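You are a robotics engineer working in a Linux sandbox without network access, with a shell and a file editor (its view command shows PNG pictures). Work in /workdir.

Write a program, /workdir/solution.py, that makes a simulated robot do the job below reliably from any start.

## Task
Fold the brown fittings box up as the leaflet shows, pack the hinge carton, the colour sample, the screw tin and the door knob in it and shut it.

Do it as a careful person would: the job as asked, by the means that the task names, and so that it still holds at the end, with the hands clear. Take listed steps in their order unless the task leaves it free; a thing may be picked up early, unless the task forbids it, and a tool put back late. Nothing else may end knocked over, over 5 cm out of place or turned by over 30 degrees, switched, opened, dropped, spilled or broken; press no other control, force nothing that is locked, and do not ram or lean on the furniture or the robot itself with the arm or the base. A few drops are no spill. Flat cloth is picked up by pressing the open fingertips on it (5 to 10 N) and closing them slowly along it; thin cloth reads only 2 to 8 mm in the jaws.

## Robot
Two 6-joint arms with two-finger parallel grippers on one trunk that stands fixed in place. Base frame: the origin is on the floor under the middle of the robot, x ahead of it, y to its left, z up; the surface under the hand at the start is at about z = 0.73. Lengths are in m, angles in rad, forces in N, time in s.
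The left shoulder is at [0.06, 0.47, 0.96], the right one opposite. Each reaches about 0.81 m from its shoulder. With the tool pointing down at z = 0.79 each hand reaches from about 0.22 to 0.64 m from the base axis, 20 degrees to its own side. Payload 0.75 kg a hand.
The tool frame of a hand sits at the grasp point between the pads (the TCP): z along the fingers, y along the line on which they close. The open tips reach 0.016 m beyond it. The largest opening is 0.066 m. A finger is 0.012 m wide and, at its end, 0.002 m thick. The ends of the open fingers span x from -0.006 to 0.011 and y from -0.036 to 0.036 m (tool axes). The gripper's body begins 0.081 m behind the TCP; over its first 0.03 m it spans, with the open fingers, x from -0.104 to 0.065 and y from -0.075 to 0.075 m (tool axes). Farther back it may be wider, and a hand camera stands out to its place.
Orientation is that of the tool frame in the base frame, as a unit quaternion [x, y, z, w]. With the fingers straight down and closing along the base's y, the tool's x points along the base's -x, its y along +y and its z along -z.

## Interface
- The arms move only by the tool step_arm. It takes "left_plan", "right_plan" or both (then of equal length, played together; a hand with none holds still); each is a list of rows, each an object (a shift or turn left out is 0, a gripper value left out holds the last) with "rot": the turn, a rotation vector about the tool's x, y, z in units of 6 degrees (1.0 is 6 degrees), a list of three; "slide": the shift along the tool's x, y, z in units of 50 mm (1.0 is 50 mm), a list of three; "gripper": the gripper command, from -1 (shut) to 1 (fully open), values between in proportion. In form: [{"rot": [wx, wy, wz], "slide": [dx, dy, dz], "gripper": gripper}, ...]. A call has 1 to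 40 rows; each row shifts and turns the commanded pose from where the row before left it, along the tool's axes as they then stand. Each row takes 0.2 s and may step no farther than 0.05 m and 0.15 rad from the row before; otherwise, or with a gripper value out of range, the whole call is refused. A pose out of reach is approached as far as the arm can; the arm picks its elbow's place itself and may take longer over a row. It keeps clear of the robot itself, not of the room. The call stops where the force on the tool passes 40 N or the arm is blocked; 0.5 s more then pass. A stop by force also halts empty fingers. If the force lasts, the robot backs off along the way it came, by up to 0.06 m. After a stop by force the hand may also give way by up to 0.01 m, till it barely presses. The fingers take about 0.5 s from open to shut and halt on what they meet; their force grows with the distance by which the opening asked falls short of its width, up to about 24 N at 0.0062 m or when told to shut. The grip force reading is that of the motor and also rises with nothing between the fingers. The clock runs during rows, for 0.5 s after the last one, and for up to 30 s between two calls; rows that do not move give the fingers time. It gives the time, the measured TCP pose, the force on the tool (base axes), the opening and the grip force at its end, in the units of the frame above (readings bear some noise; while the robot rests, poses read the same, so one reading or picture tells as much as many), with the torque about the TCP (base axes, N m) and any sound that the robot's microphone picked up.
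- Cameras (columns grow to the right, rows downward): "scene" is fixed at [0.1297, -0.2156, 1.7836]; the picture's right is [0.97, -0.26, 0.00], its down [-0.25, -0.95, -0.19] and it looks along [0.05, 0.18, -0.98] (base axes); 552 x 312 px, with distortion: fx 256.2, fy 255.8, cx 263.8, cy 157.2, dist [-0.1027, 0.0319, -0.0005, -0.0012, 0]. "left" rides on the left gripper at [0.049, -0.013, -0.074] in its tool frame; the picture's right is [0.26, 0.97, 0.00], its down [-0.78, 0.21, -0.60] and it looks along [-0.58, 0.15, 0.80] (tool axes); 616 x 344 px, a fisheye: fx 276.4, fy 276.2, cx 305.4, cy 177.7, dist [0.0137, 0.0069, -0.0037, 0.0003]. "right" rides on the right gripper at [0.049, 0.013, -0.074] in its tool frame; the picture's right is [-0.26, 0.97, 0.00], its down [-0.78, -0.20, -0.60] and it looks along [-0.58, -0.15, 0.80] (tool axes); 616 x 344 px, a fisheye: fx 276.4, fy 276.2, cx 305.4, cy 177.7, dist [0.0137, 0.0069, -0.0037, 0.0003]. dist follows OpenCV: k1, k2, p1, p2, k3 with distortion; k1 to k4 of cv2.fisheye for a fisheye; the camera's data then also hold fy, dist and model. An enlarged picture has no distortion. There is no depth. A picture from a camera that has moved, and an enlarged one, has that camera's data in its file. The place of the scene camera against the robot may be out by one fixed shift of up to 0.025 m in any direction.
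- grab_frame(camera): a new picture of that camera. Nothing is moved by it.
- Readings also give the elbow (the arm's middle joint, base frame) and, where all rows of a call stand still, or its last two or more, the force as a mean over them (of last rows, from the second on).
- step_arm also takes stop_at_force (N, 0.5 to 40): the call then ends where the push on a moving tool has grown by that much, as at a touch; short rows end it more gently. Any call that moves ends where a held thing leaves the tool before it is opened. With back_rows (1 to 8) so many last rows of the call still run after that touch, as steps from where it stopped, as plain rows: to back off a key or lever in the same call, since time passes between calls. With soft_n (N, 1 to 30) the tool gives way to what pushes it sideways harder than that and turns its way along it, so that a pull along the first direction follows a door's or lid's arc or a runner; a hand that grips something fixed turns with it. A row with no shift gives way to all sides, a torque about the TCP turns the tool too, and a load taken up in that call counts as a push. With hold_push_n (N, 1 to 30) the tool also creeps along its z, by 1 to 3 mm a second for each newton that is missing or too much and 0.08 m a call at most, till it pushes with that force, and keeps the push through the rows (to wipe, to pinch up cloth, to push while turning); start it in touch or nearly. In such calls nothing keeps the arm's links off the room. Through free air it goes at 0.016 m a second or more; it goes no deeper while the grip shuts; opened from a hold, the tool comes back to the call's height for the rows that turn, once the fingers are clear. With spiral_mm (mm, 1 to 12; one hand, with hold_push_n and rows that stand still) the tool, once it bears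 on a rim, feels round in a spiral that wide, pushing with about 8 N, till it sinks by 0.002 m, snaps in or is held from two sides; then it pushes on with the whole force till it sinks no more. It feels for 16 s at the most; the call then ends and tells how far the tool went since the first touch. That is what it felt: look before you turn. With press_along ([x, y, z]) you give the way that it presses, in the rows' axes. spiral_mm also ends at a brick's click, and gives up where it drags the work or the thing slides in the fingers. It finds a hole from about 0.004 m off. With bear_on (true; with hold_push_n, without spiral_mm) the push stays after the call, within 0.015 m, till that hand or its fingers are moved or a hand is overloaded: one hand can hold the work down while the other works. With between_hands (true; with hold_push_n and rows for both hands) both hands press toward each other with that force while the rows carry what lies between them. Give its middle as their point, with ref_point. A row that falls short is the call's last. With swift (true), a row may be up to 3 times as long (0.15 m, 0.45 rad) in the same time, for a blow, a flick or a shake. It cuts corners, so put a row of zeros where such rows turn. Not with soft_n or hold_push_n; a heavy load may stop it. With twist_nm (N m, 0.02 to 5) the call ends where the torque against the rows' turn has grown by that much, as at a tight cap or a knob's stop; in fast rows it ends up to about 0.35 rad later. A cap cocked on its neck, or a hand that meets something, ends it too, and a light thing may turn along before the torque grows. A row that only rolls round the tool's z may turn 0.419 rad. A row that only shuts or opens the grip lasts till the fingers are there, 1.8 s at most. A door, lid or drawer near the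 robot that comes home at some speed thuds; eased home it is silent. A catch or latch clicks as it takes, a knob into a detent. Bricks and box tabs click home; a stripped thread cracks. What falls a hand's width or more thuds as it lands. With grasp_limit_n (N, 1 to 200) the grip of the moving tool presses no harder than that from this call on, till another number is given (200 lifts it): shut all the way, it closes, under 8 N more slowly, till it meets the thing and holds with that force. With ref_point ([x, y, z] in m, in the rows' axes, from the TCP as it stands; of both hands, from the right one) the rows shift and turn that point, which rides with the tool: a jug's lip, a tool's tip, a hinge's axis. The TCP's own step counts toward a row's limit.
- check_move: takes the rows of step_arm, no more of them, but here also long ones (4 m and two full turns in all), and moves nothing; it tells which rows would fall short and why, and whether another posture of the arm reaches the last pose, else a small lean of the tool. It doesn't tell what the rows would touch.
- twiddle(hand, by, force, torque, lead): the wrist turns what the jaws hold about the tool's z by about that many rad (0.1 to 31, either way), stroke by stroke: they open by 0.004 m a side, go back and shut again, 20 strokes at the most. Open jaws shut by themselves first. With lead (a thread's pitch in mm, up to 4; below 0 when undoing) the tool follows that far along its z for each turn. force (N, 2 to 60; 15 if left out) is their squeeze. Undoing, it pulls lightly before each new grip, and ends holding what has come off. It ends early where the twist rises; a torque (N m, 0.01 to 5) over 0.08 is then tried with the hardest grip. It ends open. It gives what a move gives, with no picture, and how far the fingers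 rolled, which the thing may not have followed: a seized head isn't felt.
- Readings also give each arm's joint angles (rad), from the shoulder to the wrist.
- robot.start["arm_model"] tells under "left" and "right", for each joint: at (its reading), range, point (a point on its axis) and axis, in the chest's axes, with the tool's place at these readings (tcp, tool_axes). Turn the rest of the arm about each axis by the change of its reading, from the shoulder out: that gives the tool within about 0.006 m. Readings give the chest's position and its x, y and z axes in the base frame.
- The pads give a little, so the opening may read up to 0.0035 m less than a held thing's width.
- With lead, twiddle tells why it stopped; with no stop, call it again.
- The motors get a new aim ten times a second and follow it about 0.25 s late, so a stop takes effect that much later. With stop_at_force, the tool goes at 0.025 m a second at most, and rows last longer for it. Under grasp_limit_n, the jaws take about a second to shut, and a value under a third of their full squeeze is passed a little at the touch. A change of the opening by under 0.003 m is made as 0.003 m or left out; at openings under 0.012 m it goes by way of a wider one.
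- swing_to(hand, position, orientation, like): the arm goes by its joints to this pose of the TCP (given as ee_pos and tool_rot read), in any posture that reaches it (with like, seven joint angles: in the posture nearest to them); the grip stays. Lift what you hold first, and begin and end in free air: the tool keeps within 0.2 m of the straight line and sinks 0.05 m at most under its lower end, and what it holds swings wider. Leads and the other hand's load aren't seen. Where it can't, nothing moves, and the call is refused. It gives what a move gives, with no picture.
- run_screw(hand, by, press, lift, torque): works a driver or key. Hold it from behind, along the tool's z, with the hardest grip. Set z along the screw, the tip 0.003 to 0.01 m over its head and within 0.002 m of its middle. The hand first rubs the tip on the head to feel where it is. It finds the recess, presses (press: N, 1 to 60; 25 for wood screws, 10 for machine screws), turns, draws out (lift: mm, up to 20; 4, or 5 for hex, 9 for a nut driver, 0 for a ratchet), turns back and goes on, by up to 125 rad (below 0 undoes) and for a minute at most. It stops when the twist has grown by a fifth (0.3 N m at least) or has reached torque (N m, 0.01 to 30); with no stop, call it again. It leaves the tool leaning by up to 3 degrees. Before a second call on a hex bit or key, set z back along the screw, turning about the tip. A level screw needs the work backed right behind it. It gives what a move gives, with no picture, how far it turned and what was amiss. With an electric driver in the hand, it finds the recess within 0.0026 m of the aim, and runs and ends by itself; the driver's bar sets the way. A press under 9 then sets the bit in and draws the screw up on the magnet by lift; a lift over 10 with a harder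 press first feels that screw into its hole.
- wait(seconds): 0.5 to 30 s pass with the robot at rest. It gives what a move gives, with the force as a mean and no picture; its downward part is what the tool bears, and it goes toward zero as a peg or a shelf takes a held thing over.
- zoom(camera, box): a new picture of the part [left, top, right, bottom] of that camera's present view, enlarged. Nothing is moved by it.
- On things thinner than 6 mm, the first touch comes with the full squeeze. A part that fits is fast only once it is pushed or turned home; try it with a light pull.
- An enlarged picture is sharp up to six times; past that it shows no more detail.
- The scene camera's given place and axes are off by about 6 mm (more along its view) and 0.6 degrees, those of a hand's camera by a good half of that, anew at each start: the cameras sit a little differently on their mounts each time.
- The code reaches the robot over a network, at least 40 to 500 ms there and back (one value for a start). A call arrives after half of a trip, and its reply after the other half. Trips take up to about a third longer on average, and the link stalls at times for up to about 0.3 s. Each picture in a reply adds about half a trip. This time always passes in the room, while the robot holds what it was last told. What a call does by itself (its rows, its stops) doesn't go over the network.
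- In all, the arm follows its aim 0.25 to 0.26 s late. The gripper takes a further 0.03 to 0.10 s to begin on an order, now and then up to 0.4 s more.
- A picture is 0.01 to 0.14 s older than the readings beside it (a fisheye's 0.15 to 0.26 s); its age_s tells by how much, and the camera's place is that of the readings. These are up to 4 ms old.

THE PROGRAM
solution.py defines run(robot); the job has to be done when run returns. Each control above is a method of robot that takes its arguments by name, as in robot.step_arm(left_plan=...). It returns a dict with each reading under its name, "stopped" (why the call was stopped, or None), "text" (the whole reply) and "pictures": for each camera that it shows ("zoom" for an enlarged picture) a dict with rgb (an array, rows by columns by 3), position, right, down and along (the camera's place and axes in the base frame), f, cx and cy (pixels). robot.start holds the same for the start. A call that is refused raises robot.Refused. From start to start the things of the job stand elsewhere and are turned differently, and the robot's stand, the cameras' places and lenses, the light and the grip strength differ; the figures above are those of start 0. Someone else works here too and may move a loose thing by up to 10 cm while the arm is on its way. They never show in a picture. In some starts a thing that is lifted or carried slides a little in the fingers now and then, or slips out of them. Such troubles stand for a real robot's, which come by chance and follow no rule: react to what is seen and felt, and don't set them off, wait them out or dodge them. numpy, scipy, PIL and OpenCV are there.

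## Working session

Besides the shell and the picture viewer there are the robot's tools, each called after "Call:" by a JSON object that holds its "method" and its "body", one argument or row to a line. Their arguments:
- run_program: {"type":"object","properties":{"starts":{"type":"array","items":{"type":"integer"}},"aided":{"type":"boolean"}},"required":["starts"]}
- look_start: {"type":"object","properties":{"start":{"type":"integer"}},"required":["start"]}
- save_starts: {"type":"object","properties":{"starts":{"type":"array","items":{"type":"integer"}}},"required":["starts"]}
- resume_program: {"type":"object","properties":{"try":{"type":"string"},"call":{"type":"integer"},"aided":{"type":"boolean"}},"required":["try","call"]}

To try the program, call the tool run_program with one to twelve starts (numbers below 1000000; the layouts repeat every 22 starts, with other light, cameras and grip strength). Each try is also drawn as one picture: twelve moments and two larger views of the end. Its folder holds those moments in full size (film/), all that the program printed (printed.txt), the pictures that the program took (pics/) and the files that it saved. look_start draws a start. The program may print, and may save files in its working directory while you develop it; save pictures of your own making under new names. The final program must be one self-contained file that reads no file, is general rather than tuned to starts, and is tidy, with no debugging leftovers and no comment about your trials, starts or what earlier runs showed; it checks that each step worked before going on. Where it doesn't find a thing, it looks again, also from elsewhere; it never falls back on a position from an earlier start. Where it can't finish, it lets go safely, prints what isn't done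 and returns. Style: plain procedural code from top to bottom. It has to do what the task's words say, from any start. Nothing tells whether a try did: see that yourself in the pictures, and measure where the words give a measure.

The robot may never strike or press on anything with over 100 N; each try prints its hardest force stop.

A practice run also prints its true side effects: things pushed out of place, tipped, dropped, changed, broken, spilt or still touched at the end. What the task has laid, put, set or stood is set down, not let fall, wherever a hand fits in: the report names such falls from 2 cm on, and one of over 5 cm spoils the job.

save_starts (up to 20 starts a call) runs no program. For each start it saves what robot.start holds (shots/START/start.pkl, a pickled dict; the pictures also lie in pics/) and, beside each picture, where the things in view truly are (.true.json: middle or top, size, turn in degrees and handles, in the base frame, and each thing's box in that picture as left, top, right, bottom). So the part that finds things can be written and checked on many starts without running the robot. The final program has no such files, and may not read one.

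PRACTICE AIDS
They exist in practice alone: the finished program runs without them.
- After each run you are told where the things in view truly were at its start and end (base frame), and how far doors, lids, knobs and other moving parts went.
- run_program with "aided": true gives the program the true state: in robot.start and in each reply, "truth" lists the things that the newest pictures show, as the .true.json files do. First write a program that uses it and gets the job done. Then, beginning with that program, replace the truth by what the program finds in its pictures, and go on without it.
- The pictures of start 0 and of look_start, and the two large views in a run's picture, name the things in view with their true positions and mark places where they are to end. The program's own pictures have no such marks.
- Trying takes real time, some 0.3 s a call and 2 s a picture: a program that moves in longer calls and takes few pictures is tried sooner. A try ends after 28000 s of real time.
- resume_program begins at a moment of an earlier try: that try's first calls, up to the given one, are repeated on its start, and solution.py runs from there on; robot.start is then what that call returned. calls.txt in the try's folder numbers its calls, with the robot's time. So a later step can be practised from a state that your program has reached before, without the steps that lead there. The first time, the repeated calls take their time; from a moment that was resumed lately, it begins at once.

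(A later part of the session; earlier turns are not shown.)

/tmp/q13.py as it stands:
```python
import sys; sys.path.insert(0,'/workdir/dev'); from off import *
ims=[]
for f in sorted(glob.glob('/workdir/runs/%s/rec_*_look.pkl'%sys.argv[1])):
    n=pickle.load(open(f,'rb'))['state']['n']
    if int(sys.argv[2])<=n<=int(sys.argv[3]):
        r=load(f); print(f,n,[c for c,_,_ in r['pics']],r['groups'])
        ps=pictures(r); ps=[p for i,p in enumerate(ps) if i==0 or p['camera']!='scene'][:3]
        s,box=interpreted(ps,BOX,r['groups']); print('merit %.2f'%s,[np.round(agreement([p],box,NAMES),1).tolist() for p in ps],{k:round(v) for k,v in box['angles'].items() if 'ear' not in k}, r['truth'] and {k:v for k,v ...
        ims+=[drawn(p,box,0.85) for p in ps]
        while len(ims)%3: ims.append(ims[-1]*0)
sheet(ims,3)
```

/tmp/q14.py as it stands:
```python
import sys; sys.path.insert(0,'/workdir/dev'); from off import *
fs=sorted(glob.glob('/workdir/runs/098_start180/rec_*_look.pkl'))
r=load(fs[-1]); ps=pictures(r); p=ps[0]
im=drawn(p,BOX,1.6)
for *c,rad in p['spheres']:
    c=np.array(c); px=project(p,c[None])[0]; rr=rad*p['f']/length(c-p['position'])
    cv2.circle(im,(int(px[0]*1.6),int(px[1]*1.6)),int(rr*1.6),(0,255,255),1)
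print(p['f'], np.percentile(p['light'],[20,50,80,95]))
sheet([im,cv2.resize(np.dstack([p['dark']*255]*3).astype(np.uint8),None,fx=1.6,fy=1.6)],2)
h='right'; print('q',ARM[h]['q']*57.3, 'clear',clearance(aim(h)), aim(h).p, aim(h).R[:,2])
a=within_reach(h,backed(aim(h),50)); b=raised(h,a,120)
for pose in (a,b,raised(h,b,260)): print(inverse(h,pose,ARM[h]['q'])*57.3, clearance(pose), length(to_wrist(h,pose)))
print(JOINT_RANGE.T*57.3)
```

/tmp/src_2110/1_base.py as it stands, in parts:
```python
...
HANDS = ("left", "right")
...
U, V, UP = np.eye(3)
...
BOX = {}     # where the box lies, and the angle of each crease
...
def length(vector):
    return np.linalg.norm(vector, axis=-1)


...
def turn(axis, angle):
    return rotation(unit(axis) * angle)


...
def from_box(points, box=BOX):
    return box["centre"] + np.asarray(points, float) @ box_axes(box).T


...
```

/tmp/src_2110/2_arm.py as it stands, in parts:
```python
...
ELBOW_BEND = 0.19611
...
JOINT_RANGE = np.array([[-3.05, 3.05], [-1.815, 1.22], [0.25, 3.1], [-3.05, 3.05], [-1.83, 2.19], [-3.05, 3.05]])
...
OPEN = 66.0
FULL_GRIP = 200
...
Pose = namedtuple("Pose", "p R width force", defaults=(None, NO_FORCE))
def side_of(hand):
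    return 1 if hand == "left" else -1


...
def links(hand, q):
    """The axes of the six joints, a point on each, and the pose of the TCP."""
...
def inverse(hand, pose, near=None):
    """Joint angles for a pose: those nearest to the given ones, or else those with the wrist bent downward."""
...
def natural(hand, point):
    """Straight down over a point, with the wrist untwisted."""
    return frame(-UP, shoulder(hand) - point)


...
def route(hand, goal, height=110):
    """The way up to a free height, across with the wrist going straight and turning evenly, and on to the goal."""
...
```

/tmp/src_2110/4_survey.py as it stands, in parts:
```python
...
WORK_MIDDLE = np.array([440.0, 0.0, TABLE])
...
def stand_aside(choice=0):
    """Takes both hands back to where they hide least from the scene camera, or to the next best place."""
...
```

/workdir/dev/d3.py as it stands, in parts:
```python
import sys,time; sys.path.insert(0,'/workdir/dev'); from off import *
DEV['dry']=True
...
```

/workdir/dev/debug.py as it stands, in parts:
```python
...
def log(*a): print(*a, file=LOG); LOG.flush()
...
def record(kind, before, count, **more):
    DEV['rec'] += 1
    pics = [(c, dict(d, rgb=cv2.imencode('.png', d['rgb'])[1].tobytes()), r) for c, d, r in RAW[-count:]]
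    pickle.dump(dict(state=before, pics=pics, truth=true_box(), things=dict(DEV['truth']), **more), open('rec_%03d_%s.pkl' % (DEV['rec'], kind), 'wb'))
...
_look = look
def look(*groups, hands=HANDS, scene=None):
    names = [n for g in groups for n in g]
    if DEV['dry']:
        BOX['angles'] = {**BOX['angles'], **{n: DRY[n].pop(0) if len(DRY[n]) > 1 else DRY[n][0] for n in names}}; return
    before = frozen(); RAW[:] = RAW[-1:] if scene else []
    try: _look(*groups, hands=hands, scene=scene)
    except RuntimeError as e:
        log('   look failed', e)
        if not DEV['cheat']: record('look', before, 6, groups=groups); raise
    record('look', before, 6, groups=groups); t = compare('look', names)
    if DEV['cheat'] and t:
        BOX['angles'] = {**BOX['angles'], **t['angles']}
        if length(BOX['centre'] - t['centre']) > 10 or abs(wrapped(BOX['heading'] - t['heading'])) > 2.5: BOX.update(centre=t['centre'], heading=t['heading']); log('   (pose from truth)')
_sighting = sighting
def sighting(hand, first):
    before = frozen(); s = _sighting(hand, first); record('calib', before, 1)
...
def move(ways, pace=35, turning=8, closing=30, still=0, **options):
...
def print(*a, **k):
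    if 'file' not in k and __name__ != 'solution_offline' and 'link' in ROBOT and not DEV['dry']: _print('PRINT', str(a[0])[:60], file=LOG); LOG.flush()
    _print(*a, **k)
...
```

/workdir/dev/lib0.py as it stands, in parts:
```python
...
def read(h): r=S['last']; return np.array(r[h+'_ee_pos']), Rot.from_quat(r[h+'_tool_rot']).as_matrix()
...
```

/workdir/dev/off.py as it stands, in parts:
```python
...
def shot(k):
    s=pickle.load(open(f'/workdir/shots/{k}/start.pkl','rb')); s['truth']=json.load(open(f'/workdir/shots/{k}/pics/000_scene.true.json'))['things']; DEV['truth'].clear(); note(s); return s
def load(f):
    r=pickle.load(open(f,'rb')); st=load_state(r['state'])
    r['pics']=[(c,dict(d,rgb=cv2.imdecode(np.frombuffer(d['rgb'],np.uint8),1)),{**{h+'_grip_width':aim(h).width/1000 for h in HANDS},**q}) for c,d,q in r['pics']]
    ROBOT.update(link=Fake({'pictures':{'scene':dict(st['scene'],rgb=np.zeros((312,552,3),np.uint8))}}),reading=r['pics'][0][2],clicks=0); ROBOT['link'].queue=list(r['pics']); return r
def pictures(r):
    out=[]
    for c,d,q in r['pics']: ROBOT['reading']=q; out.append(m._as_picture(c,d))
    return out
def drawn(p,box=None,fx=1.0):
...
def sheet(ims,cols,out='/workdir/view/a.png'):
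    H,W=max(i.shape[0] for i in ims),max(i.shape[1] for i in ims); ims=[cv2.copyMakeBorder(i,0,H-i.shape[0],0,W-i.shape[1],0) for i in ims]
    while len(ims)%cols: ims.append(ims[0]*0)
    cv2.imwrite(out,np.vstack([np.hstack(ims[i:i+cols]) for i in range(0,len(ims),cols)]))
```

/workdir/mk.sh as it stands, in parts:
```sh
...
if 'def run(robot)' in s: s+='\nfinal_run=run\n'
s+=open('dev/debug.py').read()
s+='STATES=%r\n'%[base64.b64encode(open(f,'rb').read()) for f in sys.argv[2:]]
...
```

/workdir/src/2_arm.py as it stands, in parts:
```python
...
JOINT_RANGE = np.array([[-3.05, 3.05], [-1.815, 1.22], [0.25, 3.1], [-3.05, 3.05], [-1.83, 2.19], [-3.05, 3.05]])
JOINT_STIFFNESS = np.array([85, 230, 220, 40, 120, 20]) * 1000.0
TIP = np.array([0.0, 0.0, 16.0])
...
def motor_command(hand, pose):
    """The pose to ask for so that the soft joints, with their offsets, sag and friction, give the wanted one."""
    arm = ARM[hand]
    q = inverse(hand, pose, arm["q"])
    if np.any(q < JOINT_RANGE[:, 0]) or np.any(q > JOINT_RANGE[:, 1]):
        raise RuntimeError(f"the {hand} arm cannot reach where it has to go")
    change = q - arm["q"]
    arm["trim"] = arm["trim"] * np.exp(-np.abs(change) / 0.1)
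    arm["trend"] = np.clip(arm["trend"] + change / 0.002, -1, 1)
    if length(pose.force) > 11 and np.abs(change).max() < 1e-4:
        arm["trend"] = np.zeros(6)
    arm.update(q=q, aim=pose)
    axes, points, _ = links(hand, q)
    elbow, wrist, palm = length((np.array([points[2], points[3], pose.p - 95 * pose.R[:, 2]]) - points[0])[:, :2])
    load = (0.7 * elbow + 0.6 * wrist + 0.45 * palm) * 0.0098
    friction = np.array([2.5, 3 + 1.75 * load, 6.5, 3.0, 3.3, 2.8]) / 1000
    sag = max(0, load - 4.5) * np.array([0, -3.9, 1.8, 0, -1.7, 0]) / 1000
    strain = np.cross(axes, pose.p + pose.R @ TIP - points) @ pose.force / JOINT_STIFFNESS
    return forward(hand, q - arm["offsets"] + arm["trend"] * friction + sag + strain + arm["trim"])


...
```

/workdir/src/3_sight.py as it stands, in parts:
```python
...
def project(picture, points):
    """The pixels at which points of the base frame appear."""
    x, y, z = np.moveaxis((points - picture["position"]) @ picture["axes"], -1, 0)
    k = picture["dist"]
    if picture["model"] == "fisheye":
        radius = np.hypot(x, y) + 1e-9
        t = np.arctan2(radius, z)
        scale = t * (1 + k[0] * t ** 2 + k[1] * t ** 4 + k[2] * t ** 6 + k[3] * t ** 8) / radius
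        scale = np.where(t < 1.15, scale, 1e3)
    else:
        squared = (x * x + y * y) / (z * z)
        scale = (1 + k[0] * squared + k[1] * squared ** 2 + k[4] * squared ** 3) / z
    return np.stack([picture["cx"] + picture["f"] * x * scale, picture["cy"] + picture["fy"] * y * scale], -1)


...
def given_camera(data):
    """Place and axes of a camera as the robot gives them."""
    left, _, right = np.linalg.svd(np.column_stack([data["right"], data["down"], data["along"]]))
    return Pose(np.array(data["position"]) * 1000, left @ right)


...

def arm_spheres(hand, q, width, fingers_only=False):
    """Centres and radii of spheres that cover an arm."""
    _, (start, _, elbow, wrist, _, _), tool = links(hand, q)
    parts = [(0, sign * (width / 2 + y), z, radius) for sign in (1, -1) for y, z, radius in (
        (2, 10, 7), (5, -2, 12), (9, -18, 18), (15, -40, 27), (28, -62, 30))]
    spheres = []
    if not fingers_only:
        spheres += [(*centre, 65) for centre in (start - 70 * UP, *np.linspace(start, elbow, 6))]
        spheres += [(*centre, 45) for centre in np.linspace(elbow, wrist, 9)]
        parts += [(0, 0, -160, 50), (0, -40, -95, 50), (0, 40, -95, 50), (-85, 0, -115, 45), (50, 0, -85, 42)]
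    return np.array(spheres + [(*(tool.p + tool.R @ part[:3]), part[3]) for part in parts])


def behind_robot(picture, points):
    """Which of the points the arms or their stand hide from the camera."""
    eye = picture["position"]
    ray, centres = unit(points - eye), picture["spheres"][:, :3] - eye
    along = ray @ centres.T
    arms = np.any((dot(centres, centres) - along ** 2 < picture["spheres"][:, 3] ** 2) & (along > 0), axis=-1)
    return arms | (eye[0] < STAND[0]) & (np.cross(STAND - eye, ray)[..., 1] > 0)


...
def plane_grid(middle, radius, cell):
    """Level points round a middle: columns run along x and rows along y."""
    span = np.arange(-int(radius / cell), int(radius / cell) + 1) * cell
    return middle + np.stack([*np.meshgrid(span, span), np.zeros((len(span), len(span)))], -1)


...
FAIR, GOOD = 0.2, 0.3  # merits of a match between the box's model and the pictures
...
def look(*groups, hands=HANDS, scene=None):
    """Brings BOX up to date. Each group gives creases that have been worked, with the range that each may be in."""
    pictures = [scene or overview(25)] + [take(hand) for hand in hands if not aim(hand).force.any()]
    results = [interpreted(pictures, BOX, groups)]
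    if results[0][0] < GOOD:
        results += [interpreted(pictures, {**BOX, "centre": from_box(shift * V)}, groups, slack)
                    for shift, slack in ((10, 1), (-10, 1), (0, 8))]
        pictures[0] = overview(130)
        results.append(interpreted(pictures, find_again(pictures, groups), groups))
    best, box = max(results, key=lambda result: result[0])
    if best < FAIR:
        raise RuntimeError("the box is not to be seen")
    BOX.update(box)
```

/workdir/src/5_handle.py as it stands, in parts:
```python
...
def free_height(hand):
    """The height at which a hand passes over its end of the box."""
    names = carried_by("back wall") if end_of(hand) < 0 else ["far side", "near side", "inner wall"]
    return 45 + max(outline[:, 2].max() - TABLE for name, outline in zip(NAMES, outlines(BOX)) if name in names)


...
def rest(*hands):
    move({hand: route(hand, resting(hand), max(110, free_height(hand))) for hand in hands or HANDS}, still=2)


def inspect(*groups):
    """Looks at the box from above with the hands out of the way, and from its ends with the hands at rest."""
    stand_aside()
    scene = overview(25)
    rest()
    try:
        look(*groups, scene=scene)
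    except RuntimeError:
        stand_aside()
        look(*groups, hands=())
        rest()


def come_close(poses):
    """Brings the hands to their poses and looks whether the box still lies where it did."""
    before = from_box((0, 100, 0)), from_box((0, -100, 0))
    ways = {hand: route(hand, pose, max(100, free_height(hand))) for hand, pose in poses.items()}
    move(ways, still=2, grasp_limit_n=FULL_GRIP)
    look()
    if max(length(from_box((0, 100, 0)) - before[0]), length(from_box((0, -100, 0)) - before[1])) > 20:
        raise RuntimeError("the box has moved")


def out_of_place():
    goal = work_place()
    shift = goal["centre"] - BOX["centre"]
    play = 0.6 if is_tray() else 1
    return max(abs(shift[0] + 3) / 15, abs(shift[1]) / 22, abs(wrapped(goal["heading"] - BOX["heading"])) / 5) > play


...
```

```bash
cd /workdir && python3 - <<'P'
def sub(f,old,new):
    s=open(f).read(); assert s.count(old)==1,(f,old,s.count(old)); open(f,'w').write(s.replace(old,new))
sub('src/3_sight.py','''    """Brings BOX up to date. Each group gives creases that have been worked, with the range that each may be in."""
''','''    """Brings BOX up to date if the pictures are clear enough, and tells whether they were.

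    Each group gives creases that have been worked, with the range that each may be in.
    """
''')
sub('src/3_sight.py','''    if best < FAIR:
        raise RuntimeError("the box is not to be seen")
    BOX.update(box)
''','''    if best > FAIR:
        BOX.update(box)
    return best > FAIR
''')
sub('src/3_sight.py','''    _, (start, _, elbow, wrist, _, _), tool = links(hand, q)
''','''    axes, (start, _, elbow, wrist, _, _), tool = links(hand, q)
    bend = start + turn(axes[1], -np.degrees(ELBOW_BEND)) @ (elbow - start)
''')
sub('src/3_sight.py','''(start - 70 * UP, *np.linspace(start, elbow, 6))]''','''(start - 70 * UP, *np.linspace(start, bend, 6), elbow)]''')
sub('src/5_handle.py','''    try:
        look(*groups, scene=scene)
    except RuntimeError:
        stand_aside()
        look(*groups, hands=())
        rest()
''','''    if not look(*groups, scene=scene):
        stand_aside()
        if not look(*groups, hands=()):
            raise RuntimeError("the box is not to be seen")
        rest()
''')
sub('src/5_handle.py','''    before = from_box((0, 100, 0)), from_box((0, -100, 0))
    ways = {hand: route(hand, pose, max(100, free_height(hand))) for hand, pose in poses.items()}
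    move(ways, still=2, grasp_limit_n=FULL_GRIP)
    look()
    if max(length(from_box((0, 100, 0)) - before[0]), length(from_box((0, -100, 0)) - before[1])) > 20:
        raise RuntimeError("the box has moved")
''','''    before = from_box([100 * V, -100 * V])
    for first in (True, False):
        ways = {hand: route(hand, pose, max(100, free_height(hand))) for hand, pose in poses.items()}
        move(ways, still=2, grasp_limit_n=FULL_GRIP)
        hidden = first and not look()
        if hidden:
            inspect()
        if length(from_box([100 * V, -100 * V]) - before).max() > 20:
            raise RuntimeError("the box has moved")
        if not hidden:
            return
''')
sub('src/2_arm.py','''    q = inverse(hand, pose, arm["q"])
    if np.any(q < JOINT_RANGE[:, 0]) or np.any(q > JOINT_RANGE[:, 1]):
        raise RuntimeError(f"the {hand} arm cannot reach where it has to go")
''','''    wanted = inverse(hand, pose, arm["q"])
    q = np.clip(wanted, *JOINT_RANGE.T)
    if np.any(np.abs(q - wanted) > JOINT_GRACE):
        raise RuntimeError(f"the {hand} arm cannot reach where it has to go")
''')
sub('src/1_base.py' if 'JOINT_STIFFNESS =' in open('src/1_base.py').read() else 'src/2_arm.py','JOINT_STIFFNESS =','''JOINT_GRACE = np.array([0, 0.02, 0.02, 0.02, 0.05, 0.35])  # how far a joint at its stop may fall short of a pose
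JOINT_STIFFNESS =''')
sub('dev/debug.py','''    try: _look(*groups, hands=hands, scene=scene)
    except RuntimeError as e:
        log('   look failed', e)
        if not DEV['cheat']: record('look', before, 6, groups=groups); raise
''','''    if not _look(*groups, hands=hands, scene=scene):
        log('   look failed'); record('look', before, 6, groups=groups); return False
''')
sub('dev/debug.py','''log('   (pose from truth)')
''','''log('   (pose from truth)')
    return True
''')
sub('dev/debug.py','''else DRY[n][0] for n in names}}; return
''','''else DRY[n][0] for n in names}}; return True
''')
P
./mk.sh dev/t3.py; python3 /tmp/q14.py >/dev/null; python3 /tmp/q13.py 098_start180 338 338 >/tmp/o.txt; cut -c1-150 /tmp/o.txt; python3 /tmp/q14.py > /dev/null
```

```text
/workdir/runs/098_start180/rec_054_look.pkl 338 ['scene', 'right', 'scene'] ({'back wall': (np.float64(26.173837325894695), np.float64(38.173837325894
merit 0.28 [[0.0, 0.0], [40.7, 146.6]] {'front wall': 90, 'wall top': 88, 'inner wall': 91, 'back wall': 32, 'lid': 0, 'flap': 0, 'far side': 90, 'far
```

View /workdir/view/a.png

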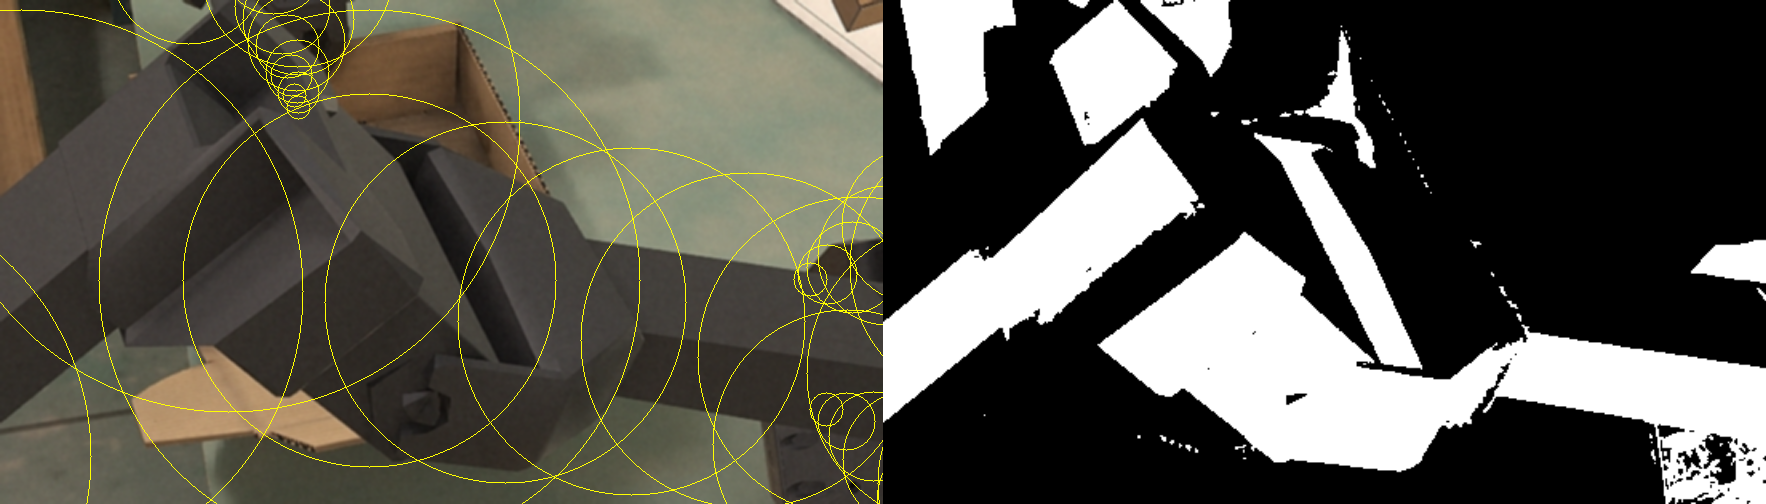

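```bash
cd /workdir && python3 - <<'P'
f='src/5_handle.py'; s=open(f).read()
old=s[s.index('def come_close(poses):'):s.index('def out_of_place():')]
s=s.replace(old,'''def approach(poses):
    ways = {hand: route(hand, pose, max(100, free_height(hand))) for hand, pose in poses.items()}
    move(ways, still=2, grasp_limit_n=FULL_GRIP)


def come_close(poses):
    """Brings the hands to their poses and looks whether the box still lies where it did."""
    ends = 100 * V, -100 * V
    before = from_box(ends)
    approach(poses)
    seen = look()
    if not seen:
        inspect()
    if length(from_box(ends) - before).max() > 20:
        raise RuntimeError("the box has moved")
    if not seen:
        approach(poses)


''')
open(f,'w').write(s)
P
./mk.sh dev/t3.py; cat > /tmp/q15.py <<'P'
import sys; sys.path.insert(0,'/workdir/dev'); from off import *
src=open('/tmp/src_2110/3_sight.py').read(); old={}; exec(src[src.index('def arm_spheres'):src.index('def behind_robot')].replace('def arm_spheres','def old_spheres'),m.__dict__)
for k in sorted(int(x) for x in os.listdir('/workdir/shots'))[:44]:
    s=shot(k); eye=given_camera(s['pictures']['scene']).p; out=[]
    for fn in (m.old_spheres,m.arm_spheres):
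        row=[]
        for hand in HANDS:
            points=np.array([(70.0,190,1010),(200,480,1010)])*(1,side_of(hand),1)
            row.append([round(float(behind_robot({"position":eye,"spheres":fn(hand,inverse(hand,Pose(p,natural(hand,p))),OPEN)},plane_grid(WORK_MIDDLE,260,20)).mean()),2) for p in points])
        out.append(row)
    if k<6 or [np.argmin(np.round(r,1)) for r in out[0]]!=[np.argmin(np.round(r,1)) for r in out[1]] or max(min(r) for r in out[1])>0.1: print(k,eye.round(),out)
P
python3 /tmp/q15.py
cat > /tmp/q16.py <<'P'
import sys; sys.path.insert(0,'/workdir/dev'); from off import *
ims=[]
for f in sorted(glob.glob('/workdir/runs/098_start18[67]/rec_*_item.pkl')):
    r=pickle.load(open(f,'rb'))
    if r['name']=='screw tin' and r['pics'][0][0]!='scene':
        r=load(f); ims.append(drawn(pictures(r)[0],None,0.8))
sheet(ims[:6],3)
P
python3 /tmp/q16.py
```

```text
0 [ 130. -216. 1784.] [[[0.04, 0.04], [0.04, 0.04]], [[0.04, 0.04], [0.04, 0.04]]]
1 [ 184.  -39. 1823.] [[[0.04, 0.04], [0.04, 0.04]], [[0.04, 0.04], [0.04, 0.04]]]
2 [ 143.   75. 1805.] [[[0.04, 0.04], [0.04, 0.04]], [[0.04, 0.04], [0.04, 0.04]]]
3 [ 272.  -55. 1808.] [[[0.0, 0.0], [0.0, 0.0]], [[0.0, 0.0], [0.0, 0.0]]]
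4 [ 195.  178. 1770.] [[[0.0, 0.0], [0.0, 0.0]], [[0.0, 0.0], [0.0, 0.0]]]
5 [ 238. -278. 1758.] [[[0.0, 0.0], [0.0, 0.0]], [[0.0, 0.0], [0.0, 0.0]]]
11 [ -298. -1686.  2283.] [[[0.07, 0.07], [0.22, 0.44]], [[0.07, 0.07], [0.25, 0.44]]]
33 [-165.  404. 1582.] [[[0.59, 0.11], [0.11, 0.11]], [[0.59, 0.11], [0.11, 0.11]]]
```

View /workdir/view/a.png

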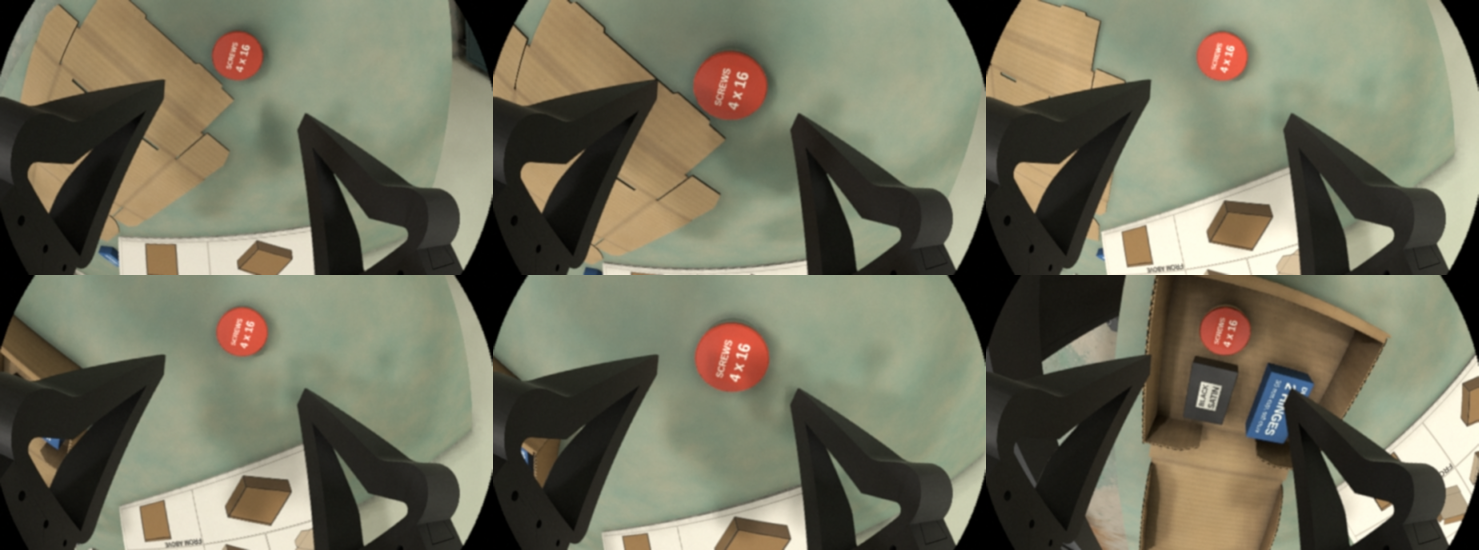

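Call:
{"method": "run_program", "body": {
  "starts": [180,188,189,190,191,192,193,194,195,196,197,33],
  "aided": true
}}

```text
start 180: the program ran to its end; ended at 1198 s after 552 calls; force stops 0; side effects: none; picture: runs/099_start180/film.png
truly, at the start (base frame, m): brown fittings box middle [0.417, 0.049, 0.731], turned -176.0 degrees; hinge carton middle [0.487, -0.324, 0.741], turned 168.0 degrees; brown fittings box inside top [0.417, 0.047, 0.733], turned -176.0 degrees; colour sample middle [0.584, -0.453, 0.739], turned 93.0 degrees; screw tin middle [0.569, 0.416, 0.74], turned -51.0 degrees; door knob middle [0.439, 0.391, 0.741], turned 81.0 degrees; brown fittings box right back ear middle [0.308, -0.071, 0.731], turned to 0.0 degrees (shut 90.0, open 0.0); brown fittings box inner wall middle [0.405, 0.218, 0.732], turned to -0.0 degrees (shut 90.0, open 0.0); brown fittings box right lid wing middle [0.326, -0.181, 0.731], turned to 0.0 degrees (shut 90.0, open 0.0); brown fittings box wall top middle [0.407, 0.19, 0.731], turned to -0.0 degrees (shut 90.0, open 0.0); brown fittings box front wall middle [0.409, 0.161, 0.731], turned to 0.0 degrees (shut 90.0, open 0.0); brown fittings box right front ear middle [0.292, 0.153, 0.732], turned to 0.0 degrees (shut 90.0, open 0.0); brown fittings box back wall middle [0.425, -0.063, 0.731], turned to -0.0 degrees (shut 90.0, open 0.0); brown fittings box lid middle [0.433, -0.17, 0.731], turned to 0.0 degrees (shut 90.0, open 0.0); brown fittings box right side middle [0.3, 0.041, 0.731], turned to -0.0 degrees (shut 90.0, open 0.0); brown fittings box left front ear middle [0.526, 0.17, 0.732], turned to 0.0 degrees (shut 90.0, open 0.0)
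truly, at the end (base frame, m): brown fittings box middle [0.391, 0.052, 0.731], turned -178.0 degrees; brown fittings box wall top middle [0.388, 0.135, 0.783], turned to 86.6 degrees (shut 90.0, open 0.0); brown fittings box front wall middle [0.388, 0.139, 0.757], turned to 89.4 degrees (shut 90.0, open 0.0); brown fittings box back wall middle [0.395, -0.036, 0.757], turned to 87.7 degrees (shut 90.0, open 0.0); brown fittings box inner wall middle [0.388, 0.132, 0.758], turned to 92.6 degrees (shut 90.0, open 0.0); brown fittings box right front ear middle [0.326, 0.133, 0.757], turned to 89.6 degrees (shut 90.0, open 0.0); brown fittings box lid flap middle [0.388, 0.127, 0.755], turned to 85.1 degrees (shut 90.0, open 0.0); brown fittings box left front ear middle [0.45, 0.138, 0.757], turned to 89.6 degrees (shut 90.0, open 0.0); brown fittings box lid middle [0.392, 0.045, 0.779], turned to 94.6 degrees (shut 90.0, open 0.0); brown fittings box right lid wing middle [0.306, 0.044, 0.759], turned to 92.5 degrees (shut 90.0, open 0.0); brown fittings box right side middle [0.3, 0.048, 0.757], turned to 90.1 degrees (shut 90.0, open 0.0); brown fittings box left lid wing middle [0.477, 0.051, 0.759], turned to 93.3 degrees (shut 90.0, open 0.0); brown fittings box left side middle [0.483, 0.056, 0.757], turned to 89.8 degrees (shut 90.0, open 0.0); concealed hinge middle [0.425, -0.565, 0.752], turned -90.0 degrees; hinge holder middle [0.483, -0.565, 0.742], turned -90.0 degrees; concealed hinge middle [0.545, -0.565, 0.752], turned -90.0 degrees
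truly, parts that move: brown fittings box right back ear turns from 90 (shut) to 0 (open) degrees: 0 at the start, -43.8 to 150 on the way, 89.5 at the end; brown fittings box inner wall turns from 90 (shut) to 0 (open) degrees: -0 at the start, -0 to 108 on the way, 92.6 at the end; brown fittings box right lid wing turns from 90 (shut) to 0 (open) degrees: 0 at the start, 0 to 157.8 on the way, 92.5 at the end; brown fittings box wall top turns from 90 (shut) to 0 (open) degrees: -0 at the start, -0 to 97.4 on the way, 86.6 at the end; brown fittings box front wall turns from 90 (shut) to 0 (open) degrees: 0 at the start, 0 to 90.6 on the way, 89.4 at the end; brown fittings box right front ear turns from 90 (shut) to 0 (open) degrees: 0 at the start, -43.9 to 151.3 on the way, 89.6 at the end; brown fittings box back wall turns from 90 (shut) to 0 (open) degrees: -0 at the start, -2.1 to 90.5 on the way, 87.7 at the end; brown fittings box lid turns from 90 (shut) to 0 (open) degrees: 0 at the start, -7.1 to 94.6 on the way, 94.6 at the end
a move was stopped: stopped in row 4 (right hand): the held thing left the tool; the commanded pose is now the measured one; looking again
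the door knob is not where it was; looking again

start 188: the program ran to its end; ended at 1290 s after 570 calls; force stops 0; side effects: none; picture: runs/099_start188/film.png
truly, at the start (base frame, m): brown fittings box middle [0.429, -0.101, 0.731], turned 149.0 degrees; hinge carton middle [0.587, -0.526, 0.741], turned -83.0 degrees; brown fittings box inside top [0.428, -0.102, 0.733], turned 149.0 degrees; colour sample middle [0.411, -0.476, 0.739], turned -148.0 degrees; screw tin middle [0.41, 0.239, 0.74], turned -109.0 degrees; door knob middle [0.564, 0.251, 0.741], turned 51.0 degrees; brown fittings box right front ear middle [0.388, 0.056, 0.731], turned to -0.0 degrees (shut 90.0, open 0.0); brown fittings box right side middle [0.329, -0.039, 0.731], turned to 0.0 degrees (shut 90.0, open 0.0); brown fittings box front wall middle [0.487, -0.005, 0.731], turned to -0.0 degrees (shut 90.0, open 0.0); brown fittings box left lid wing middle [0.404, -0.346, 0.731], turned to 0.0 degrees (shut 90.0, open 0.0); brown fittings box wall top middle [0.502, 0.02, 0.731], turned to -0.0 degrees (shut 90.0, open 0.0); brown fittings box inner wall middle [0.517, 0.044, 0.731], turned to -0.0 degrees (shut 90.0, open 0.0); brown fittings box right back ear middle [0.271, -0.135, 0.731], turned to 0.0 degrees (shut 90.0, open 0.0); brown fittings box left back ear middle [0.47, -0.257, 0.731], turned to 0.0 degrees (shut 90.0, open 0.0); brown fittings box lid middle [0.314, -0.288, 0.731], turned to 0.0 degrees (shut 90.0, open 0.0); brown fittings box back wall middle [0.37, -0.196, 0.731], turned to -0.0 degrees (shut 90.0, open 0.0)
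truly, at the end (base frame, m): brown fittings box middle [0.391, 0.048, 0.731], turned -178.0 degrees; brown fittings box inside top [0.391, 0.046, 0.733], turned -178.0 degrees; brown fittings box wall top middle [0.388, 0.131, 0.783], turned to 84.3 degrees (shut 90.0, open 0.0); brown fittings box back wall middle [0.395, -0.04, 0.757], turned to 88.5 degrees (shut 90.0, open 0.0); brown fittings box front wall middle [0.388, 0.134, 0.757], turned to 89.5 degrees (shut 90.0, open 0.0); brown fittings box right back ear middle [0.331, -0.038, 0.757], turned to 89.5 degrees (shut 90.0, open 0.0); brown fittings box inner wall middle [0.388, 0.127, 0.758], turned to 94.8 degrees (shut 90.0, open 0.0); brown fittings box lid flap middle [0.389, 0.123, 0.755], turned to 86.1 degrees (shut 90.0, open 0.0); brown fittings box lid middle [0.392, 0.041, 0.779], turned to 93.9 degrees (shut 90.0, open 0.0); brown fittings box right lid wing middle [0.306, 0.041, 0.759], turned to 93.8 degrees (shut 90.0, open 0.0); brown fittings box right side middle [0.3, 0.044, 0.757], turned to 89.6 degrees (shut 90.0, open 0.0); brown fittings box left lid wing middle [0.476, 0.047, 0.759], turned to 97.8 degrees (shut 90.0, open 0.0); brown fittings box left side middle [0.482, 0.051, 0.757], turned to 91.4 degrees (shut 90.0, open 0.0); leaflet middle [0.732, -0.033, 0.863], turned -87.0 degrees
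truly, parts that move: brown fittings box right front ear turns from 90 (shut) to 0 (open) degrees: -0 at the start, -38.1 to 150.4 on the way, 89.6 at the end; brown fittings box right side turns from 90 (shut) to 0 (open) degrees: 0 at the start, 0 to 149.2 on the way, 89.6 at the end; brown fittings box front wall turns from 90 (shut) to 0 (open) degrees: -0 at the start, -0 to 90.4 on the way, 89.5 at the end; brown fittings box left lid wing turns from 90 (shut) to 0 (open) degrees: 0 at the start, 0 to 167.2 on the way, 97.8 at the end; brown fittings box wall top turns from 90 (shut) to 0 (open) degrees: -0 at the start, -0 to 98.1 on the way, 84.3 at the end; brown fittings box inner wall turns from 90 (shut) to 0 (open) degrees: -0 at the start, -0 to 109.9 on the way, 94.8 at the end; brown fittings box right back ear turns from 90 (shut) to 0 (open) degrees: 0 at the start, -38 to 150.1 on the way, 89.5 at the end; brown fittings box left back ear turns from 90 (shut) to 0 (open) degrees: 0 at the start, -54.8 to 149.6 on the way, 89.6 at the end

start 189: the program ran to its end; ended at 1342 s after 535 calls; force stops 0; side effects: none; picture: runs/099_start189/film.png
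truly, at the start (base frame, m): brown fittings box middle [0.387, 0.058, 0.731], turned -166.0 degrees; hinge carton middle [0.615, -0.352, 0.741], turned -7.0 degrees; brown fittings box inside top [0.388, 0.056, 0.733], turned -166.0 degrees; colour sample middle [0.284, -0.324, 0.739], turned -117.0 degrees; screw tin middle [0.318, 0.322, 0.74], turned -111.0 degrees; door knob middle [0.635, 0.336, 0.741], turned -99.0 degrees; brown fittings box right back ear middle [0.301, -0.079, 0.731], turned to 0.0 degrees (shut 90.0, open 0.0); brown fittings box front wall middle [0.36, 0.167, 0.731], turned to -0.0 degrees (shut 90.0, open 0.0); brown fittings box wall top middle [0.353, 0.195, 0.731], turned to -0.0 degrees (shut 90.0, open 0.0); brown fittings box back wall middle [0.414, -0.051, 0.731], turned to -0.0 degrees (shut 90.0, open 0.0); brown fittings box right lid wing middle [0.338, -0.184, 0.731], turned to 0.0 degrees (shut 90.0, open 0.0); brown fittings box inner wall middle [0.346, 0.222, 0.731], turned to -0.0 degrees (shut 90.0, open 0.0); brown fittings box left front ear middle [0.473, 0.195, 0.731], turned to -0.0 degrees (shut 90.0, open 0.0); brown fittings box lid middle [0.441, -0.155, 0.731], turned to 0.0 degrees (shut 90.0, open 0.0); brown fittings box right side middle [0.274, 0.029, 0.731], turned to 0.0 degrees (shut 90.0, open 0.0); brown fittings box left side middle [0.501, 0.086, 0.731], turned to 0.0 degrees (shut 90.0, open 0.0)
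truly, at the end (base frame, m): brown fittings box middle [0.397, 0.051, 0.731], turned -178.0 degrees; brown fittings box wall top middle [0.394, 0.134, 0.783], turned to 86.4 degrees (shut 90.0, open 0.0); brown fittings box front wall middle [0.394, 0.138, 0.757], turned to 89.5 degrees (shut 90.0, open 0.0); brown fittings box back wall middle [0.399, -0.037, 0.757], turned to 87.7 degrees (shut 90.0, open 0.0); brown fittings box inner wall middle [0.394, 0.13, 0.758], turned to 92.8 degrees (shut 90.0, open 0.0); brown fittings box lid flap middle [0.394, 0.126, 0.755], turned to 85.1 degrees (shut 90.0, open 0.0); brown fittings box lid middle [0.397, 0.044, 0.779], turned to 94.6 degrees (shut 90.0, open 0.0); brown fittings box right lid wing middle [0.312, 0.044, 0.759], turned to 95.9 degrees (shut 90.0, open 0.0); brown fittings box right side middle [0.305, 0.048, 0.757], turned to 90.2 degrees (shut 90.0, open 0.0); brown fittings box left lid wing middle [0.483, 0.049, 0.759], turned to 92.6 degrees (shut 90.0, open 0.0); brown fittings box left side middle [0.488, 0.053, 0.757], turned to 90.5 degrees (shut 90.0, open 0.0); leaflet middle [0.729, -0.005, 0.863], turned -79.0 degrees; concealed hinge middle [0.325, -0.615, 0.752], turned -90.0 degrees; concealed hinge middle [0.445, -0.615, 0.752], turned -90.0 degrees; hinge holder middle [0.383, -0.615, 0.742], turned -90.0 degrees
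truly, parts that move: brown fittings box right back ear turns from 90 (shut) to 0 (open) degrees: 0 at the start, -43.1 to 149.7 on the way, 89.5 at the end; brown fittings box front wall turns from 90 (shut) to 0 (open) degrees: -0 at the start, -0 to 90.5 on the way, 89.5 at the end; brown fittings box wall top turns from 90 (shut) to 0 (open) degrees: -0 at the start, -0 to 97.8 on the way, 86.4 at the end; brown fittings box back wall turns from 90 (shut) to 0 (open) degrees: -0 at the start, -0.3 to 90.5 on the way, 87.7 at the end; brown fittings box right lid wing turns from 90 (shut) to 0 (open) degrees: 0 at the start, 0 to 163.7 on the way, 95.9 at the end; brown fittings box inner wall turns from 90 (shut) to 0 (open) degrees: -0 at the start, -0 to 108.7 on the way, 92.8 at the end; brown fittings box left front ear turns from 90 (shut) to 0 (open) degrees: -0 at the start, -47.4 to 150.9 on the way, 89.6 at the end; brown fittings box lid turns from 90 (shut) to 0 (open) degrees: 0 at the start, -8.7 to 94.6 on the way, 94.6 at the end

start 190: the program ran to its end; ended at 1163 s after 539 calls; force stops 0; side effects: none; picture: runs/099_start190/film.png
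truly, at the start (base frame, m): brown fittings box middle [0.472, -0.04, 0.731], turned 8.0 degrees; hinge carton middle [0.4, -0.347, 0.741], turned -176.0 degrees; brown fittings box inside top [0.472, -0.039, 0.733], turned 8.0 degrees; colour sample middle [0.407, -0.491, 0.739], turned -162.0 degrees; screw tin middle [0.644, 0.297, 0.74], turned 150.0 degrees; door knob middle [0.441, 0.34, 0.741], turned -84.0 degrees; brown fittings box left back ear middle [0.341, 0.054, 0.731], turned to 0.0 degrees (shut 90.0, open 0.0); brown fittings box left lid wing middle [0.336, 0.165, 0.731], turned to 0.0 degrees (shut 90.0, open 0.0); brown fittings box back wall middle [0.457, 0.071, 0.731], turned to -0.0 degrees (shut 90.0, open 0.0); brown fittings box lid middle [0.442, 0.177, 0.731], turned to 0.0 degrees (shut 90.0, open 0.0); brown fittings box left side middle [0.356, -0.057, 0.731], turned to 0.0 degrees (shut 90.0, open 0.0); brown fittings box left front ear middle [0.372, -0.168, 0.731], turned to -0.0 degrees (shut 90.0, open 0.0); brown fittings box lid flap middle [0.427, 0.278, 0.731], turned to 0.0 degrees (shut 90.0, open 0.0); brown fittings box front wall middle [0.488, -0.151, 0.731], turned to -0.0 degrees (shut 90.0, open 0.0); brown fittings box right back ear middle [0.573, 0.087, 0.731], turned to 0.0 degrees (shut 90.0, open 0.0); brown fittings box wall top middle [0.492, -0.18, 0.731], turned to -0.0 degrees (shut 90.0, open 0.0)
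truly, at the end (base frame, m): brown fittings box middle [0.4, -0.041, 0.731], turned -2.0 degrees; brown fittings box inside top [0.4, -0.039, 0.733], turned -2.0 degrees; brown fittings box wall top middle [0.396, -0.125, 0.783], turned to 84.7 degrees (shut 90.0, open 0.0); brown fittings box front wall middle [0.396, -0.128, 0.757], turned to 89.5 degrees (shut 90.0, open 0.0); brown fittings box inner wall middle [0.396, -0.121, 0.758], turned to 94.5 degrees (shut 90.0, open 0.0); brown fittings box back wall middle [0.403, 0.046, 0.757], turned to 87.7 degrees (shut 90.0, open 0.0); brown fittings box lid flap middle [0.396, -0.116, 0.757], turned to 85.8 degrees (shut 90.0, open 0.0); brown fittings box left back ear middle [0.34, 0.045, 0.757], turned to 89.5 degrees (shut 90.0, open 0.0); brown fittings box lid middle [0.4, -0.034, 0.78], turned to 94.0 degrees (shut 90.0, open 0.0); brown fittings box left side middle [0.308, -0.037, 0.757], turned to 90.0 degrees (shut 90.0, open 0.0); brown fittings box left lid wing middle [0.314, -0.033, 0.76], turned to 93.7 degrees (shut 90.0, open 0.0); brown fittings box right lid wing middle [0.485, -0.04, 0.76], turned to 94.2 degrees (shut 90.0, open 0.0); brown fittings box right side middle [0.491, -0.045, 0.757], turned to 90.7 degrees (shut 90.0, open 0.0); concealed hinge middle [0.425, -0.665, 0.752], turned -90.0 degrees; hinge holder middle [0.483, -0.665, 0.742], turned -90.0 degrees; concealed hinge middle [0.545, -0.665, 0.752], turned -90.0 degrees
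truly, parts that move: brown fittings box left back ear turns from 90 (shut) to 0 (open) degrees: 0 at the start, -58.2 to 150 on the way, 89.5 at the end; brown fittings box left lid wing turns from 90 (shut) to 0 (open) degrees: 0 at the start, 0 to 157.4 on the way, 93.7 at the end; brown fittings box back wall turns from 90 (shut) to 0 (open) degrees: -0 at the start, -0.5 to 90.5 on the way, 87.7 at the end; brown fittings box lid turns from 90 (shut) to 0 (open) degrees: 0 at the start, -13.9 to 94 on the way, 94 at the end; brown fittings box left side turns from 90 (shut) to 0 (open) degrees: 0 at the start, -0.5 to 154.5 on the way, 90 at the end; brown fittings box left front ear turns from 90 (shut) to 0 (open) degrees: -0 at the start, -58.2 to 149.9 on the way, 89.6 at the end; brown fittings box lid flap turns from 90 (shut) to 0 (open) degrees: 0 at the start, -19.2 to 119.2 on the way, 85.8 at the end; brown fittings box front wall turns from 90 (shut) to 0 (open) degrees: -0 at the start, -0 to 90.5 on the way, 89.5 at the end

start 191: the program ran to its end; ended at 1192 s after 575 calls; force stops 0; side effects: none; picture: runs/099_start191/film.png
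truly, at the start (base frame, m): brown fittings box middle [0.398, 0.07, 0.731], turned -17.0 degrees; hinge carton middle [0.493, -0.29, 0.741], turned 0.0 degrees; brown fittings box inside top [0.398, 0.072, 0.733], turned -17.0 degrees; colour sample middle [0.373, -0.345, 0.739], turned -113.0 degrees; screw tin middle [0.429, 0.47, 0.74], turned -33.0 degrees; door knob middle [0.279, 0.425, 0.741], turned 146.0 degrees; brown fittings box inner wall middle [0.347, -0.092, 0.731], turned to -0.0 degrees (shut 90.0, open 0.0); brown fittings box wall top middle [0.356, -0.065, 0.731], turned to -0.0 degrees (shut 90.0, open 0.0); brown fittings box front wall middle [0.365, -0.037, 0.731], turned to -0.0 degrees (shut 90.0, open 0.0); brown fittings box left front ear middle [0.253, -0.002, 0.731], turned to -0.0 degrees (shut 90.0, open 0.0); brown fittings box right front ear middle [0.476, -0.072, 0.731], turned to -0.0 degrees (shut 90.0, open 0.0); brown fittings box left back ear middle [0.32, 0.212, 0.731], turned to 0.0 degrees (shut 90.0, open 0.0); brown fittings box back wall middle [0.431, 0.177, 0.731], turned to -0.0 degrees (shut 90.0, open 0.0); brown fittings box left lid wing middle [0.362, 0.314, 0.731], turned to 0.0 degrees (shut 90.0, open 0.0); brown fittings box left side middle [0.286, 0.105, 0.731], turned to 0.0 degrees (shut 90.0, open 0.0); brown fittings box lid middle [0.463, 0.279, 0.731], turned to 0.0 degrees (shut 90.0, open 0.0)
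truly, at the end (base frame, m): brown fittings box middle [0.389, -0.04, 0.731], turned -2.0 degrees; brown fittings box inside top [0.389, -0.039, 0.733], turned -2.0 degrees; brown fittings box wall top middle [0.386, -0.124, 0.783], turned to 87.4 degrees (shut 90.0, open 0.0); brown fittings box front wall middle [0.386, -0.127, 0.757], turned to 89.4 degrees (shut 90.0, open 0.0); brown fittings box back wall middle [0.391, 0.047, 0.757], turned to 88.0 degrees (shut 90.0, open 0.0); brown fittings box inner wall middle [0.386, -0.12, 0.758], turned to 91.8 degrees (shut 90.0, open 0.0); brown fittings box left back ear middle [0.328, 0.045, 0.757], turned to 89.5 degrees (shut 90.0, open 0.0); brown fittings box lid flap middle [0.386, -0.116, 0.755], turned to 85.5 degrees (shut 90.0, open 0.0); brown fittings box lid middle [0.389, -0.034, 0.779], turned to 94.3 degrees (shut 90.0, open 0.0); concealed hinge middle [0.326, -0.515, 0.752], turned -90.0 degrees; brown fittings box left lid wing middle [0.303, -0.034, 0.759], turned to 94.2 degrees (shut 90.0, open 0.0); hinge holder middle [0.383, -0.515, 0.742], turned -90.0 degrees; brown fittings box left side middle [0.297, -0.038, 0.757], turned to 89.6 degrees (shut 90.0, open 0.0); concealed hinge middle [0.446, -0.515, 0.752], turned -90.0 degrees; brown fittings box right lid wing middle [0.474, -0.039, 0.759], turned to 93.5 degrees (shut 90.0, open 0.0); brown fittings box right side middle [0.479, -0.043, 0.757], turned to 91.4 degrees (shut 90.0, open 0.0)
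truly, parts that move: brown fittings box inner wall turns from 90 (shut) to 0 (open) degrees: -0 at the start, -0 to 108.6 on the way, 91.8 at the end; brown fittings box wall top turns from 90 (shut) to 0 (open) degrees: -0 at the start, -0 to 98 on the way, 87.4 at the end; brown fittings box front wall turns from 90 (shut) to 0 (open) degrees: -0 at the start, -0 to 90.5 on the way, 89.4 at the end; brown fittings box left front ear turns from 90 (shut) to 0 (open) degrees: -0 at the start, -35.1 to 150.2 on the way, 89.6 at the end; brown fittings box right front ear turns from 90 (shut) to 0 (open) degrees: -0 at the start, -67.3 to 150.5 on the way, 89.6 at the end; brown fittings box left back ear turns from 90 (shut) to 0 (open) degrees: 0 at the start, -35.1 to 149.5 on the way, 89.5 at the end; brown fittings box back wall turns from 90 (shut) to 0 (open) degrees: -0 at the start, -1 to 90.5 on the way, 88 at the end; brown fittings box left lid wing turns from 90 (shut) to 0 (open) degrees: 0 at the start, 0 to 164.2 on the way, 94.2 at the end

start 192: the program ran to its end; ended at 1197 s after 571 calls; force stops 0; side effects: none; picture: runs/099_start192/film.png
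truly, at the start (base frame, m): brown fittings box middle [0.444, 0.048, 0.731], turned 179.0 degrees; hinge carton middle [0.316, -0.281, 0.741], turned -166.0 degrees; brown fittings box inside top [0.444, 0.046, 0.733], turned 179.0 degrees; colour sample middle [0.359, -0.386, 0.739], turned 152.0 degrees; screw tin middle [0.326, 0.383, 0.74], turned -176.0 degrees; door knob middle [0.423, 0.372, 0.741], turned -70.0 degrees; brown fittings box right front ear middle [0.328, 0.161, 0.731], turned to -0.0 degrees (shut 90.0, open 0.0); brown fittings box right side middle [0.327, 0.049, 0.731], turned to 0.0 degrees (shut 90.0, open 0.0); brown fittings box front wall middle [0.445, 0.16, 0.731], turned to -0.0 degrees (shut 90.0, open 0.0); brown fittings box right back ear middle [0.326, -0.063, 0.731], turned to 0.0 degrees (shut 90.0, open 0.0); brown fittings box wall top middle [0.445, 0.189, 0.731], turned to -0.0 degrees (shut 90.0, open 0.0); brown fittings box inner wall middle [0.445, 0.217, 0.731], turned to -0.0 degrees (shut 90.0, open 0.0); brown fittings box right lid wing middle [0.335, -0.174, 0.731], turned to 0.0 degrees (shut 90.0, open 0.0); brown fittings box back wall middle [0.443, -0.065, 0.731], turned to -0.0 degrees (shut 90.0, open 0.0); brown fittings box lid middle [0.442, -0.172, 0.731], turned to 0.0 degrees (shut 90.0, open 0.0); brown fittings box left front ear middle [0.562, 0.159, 0.731], turned to -0.0 degrees (shut 90.0, open 0.0)
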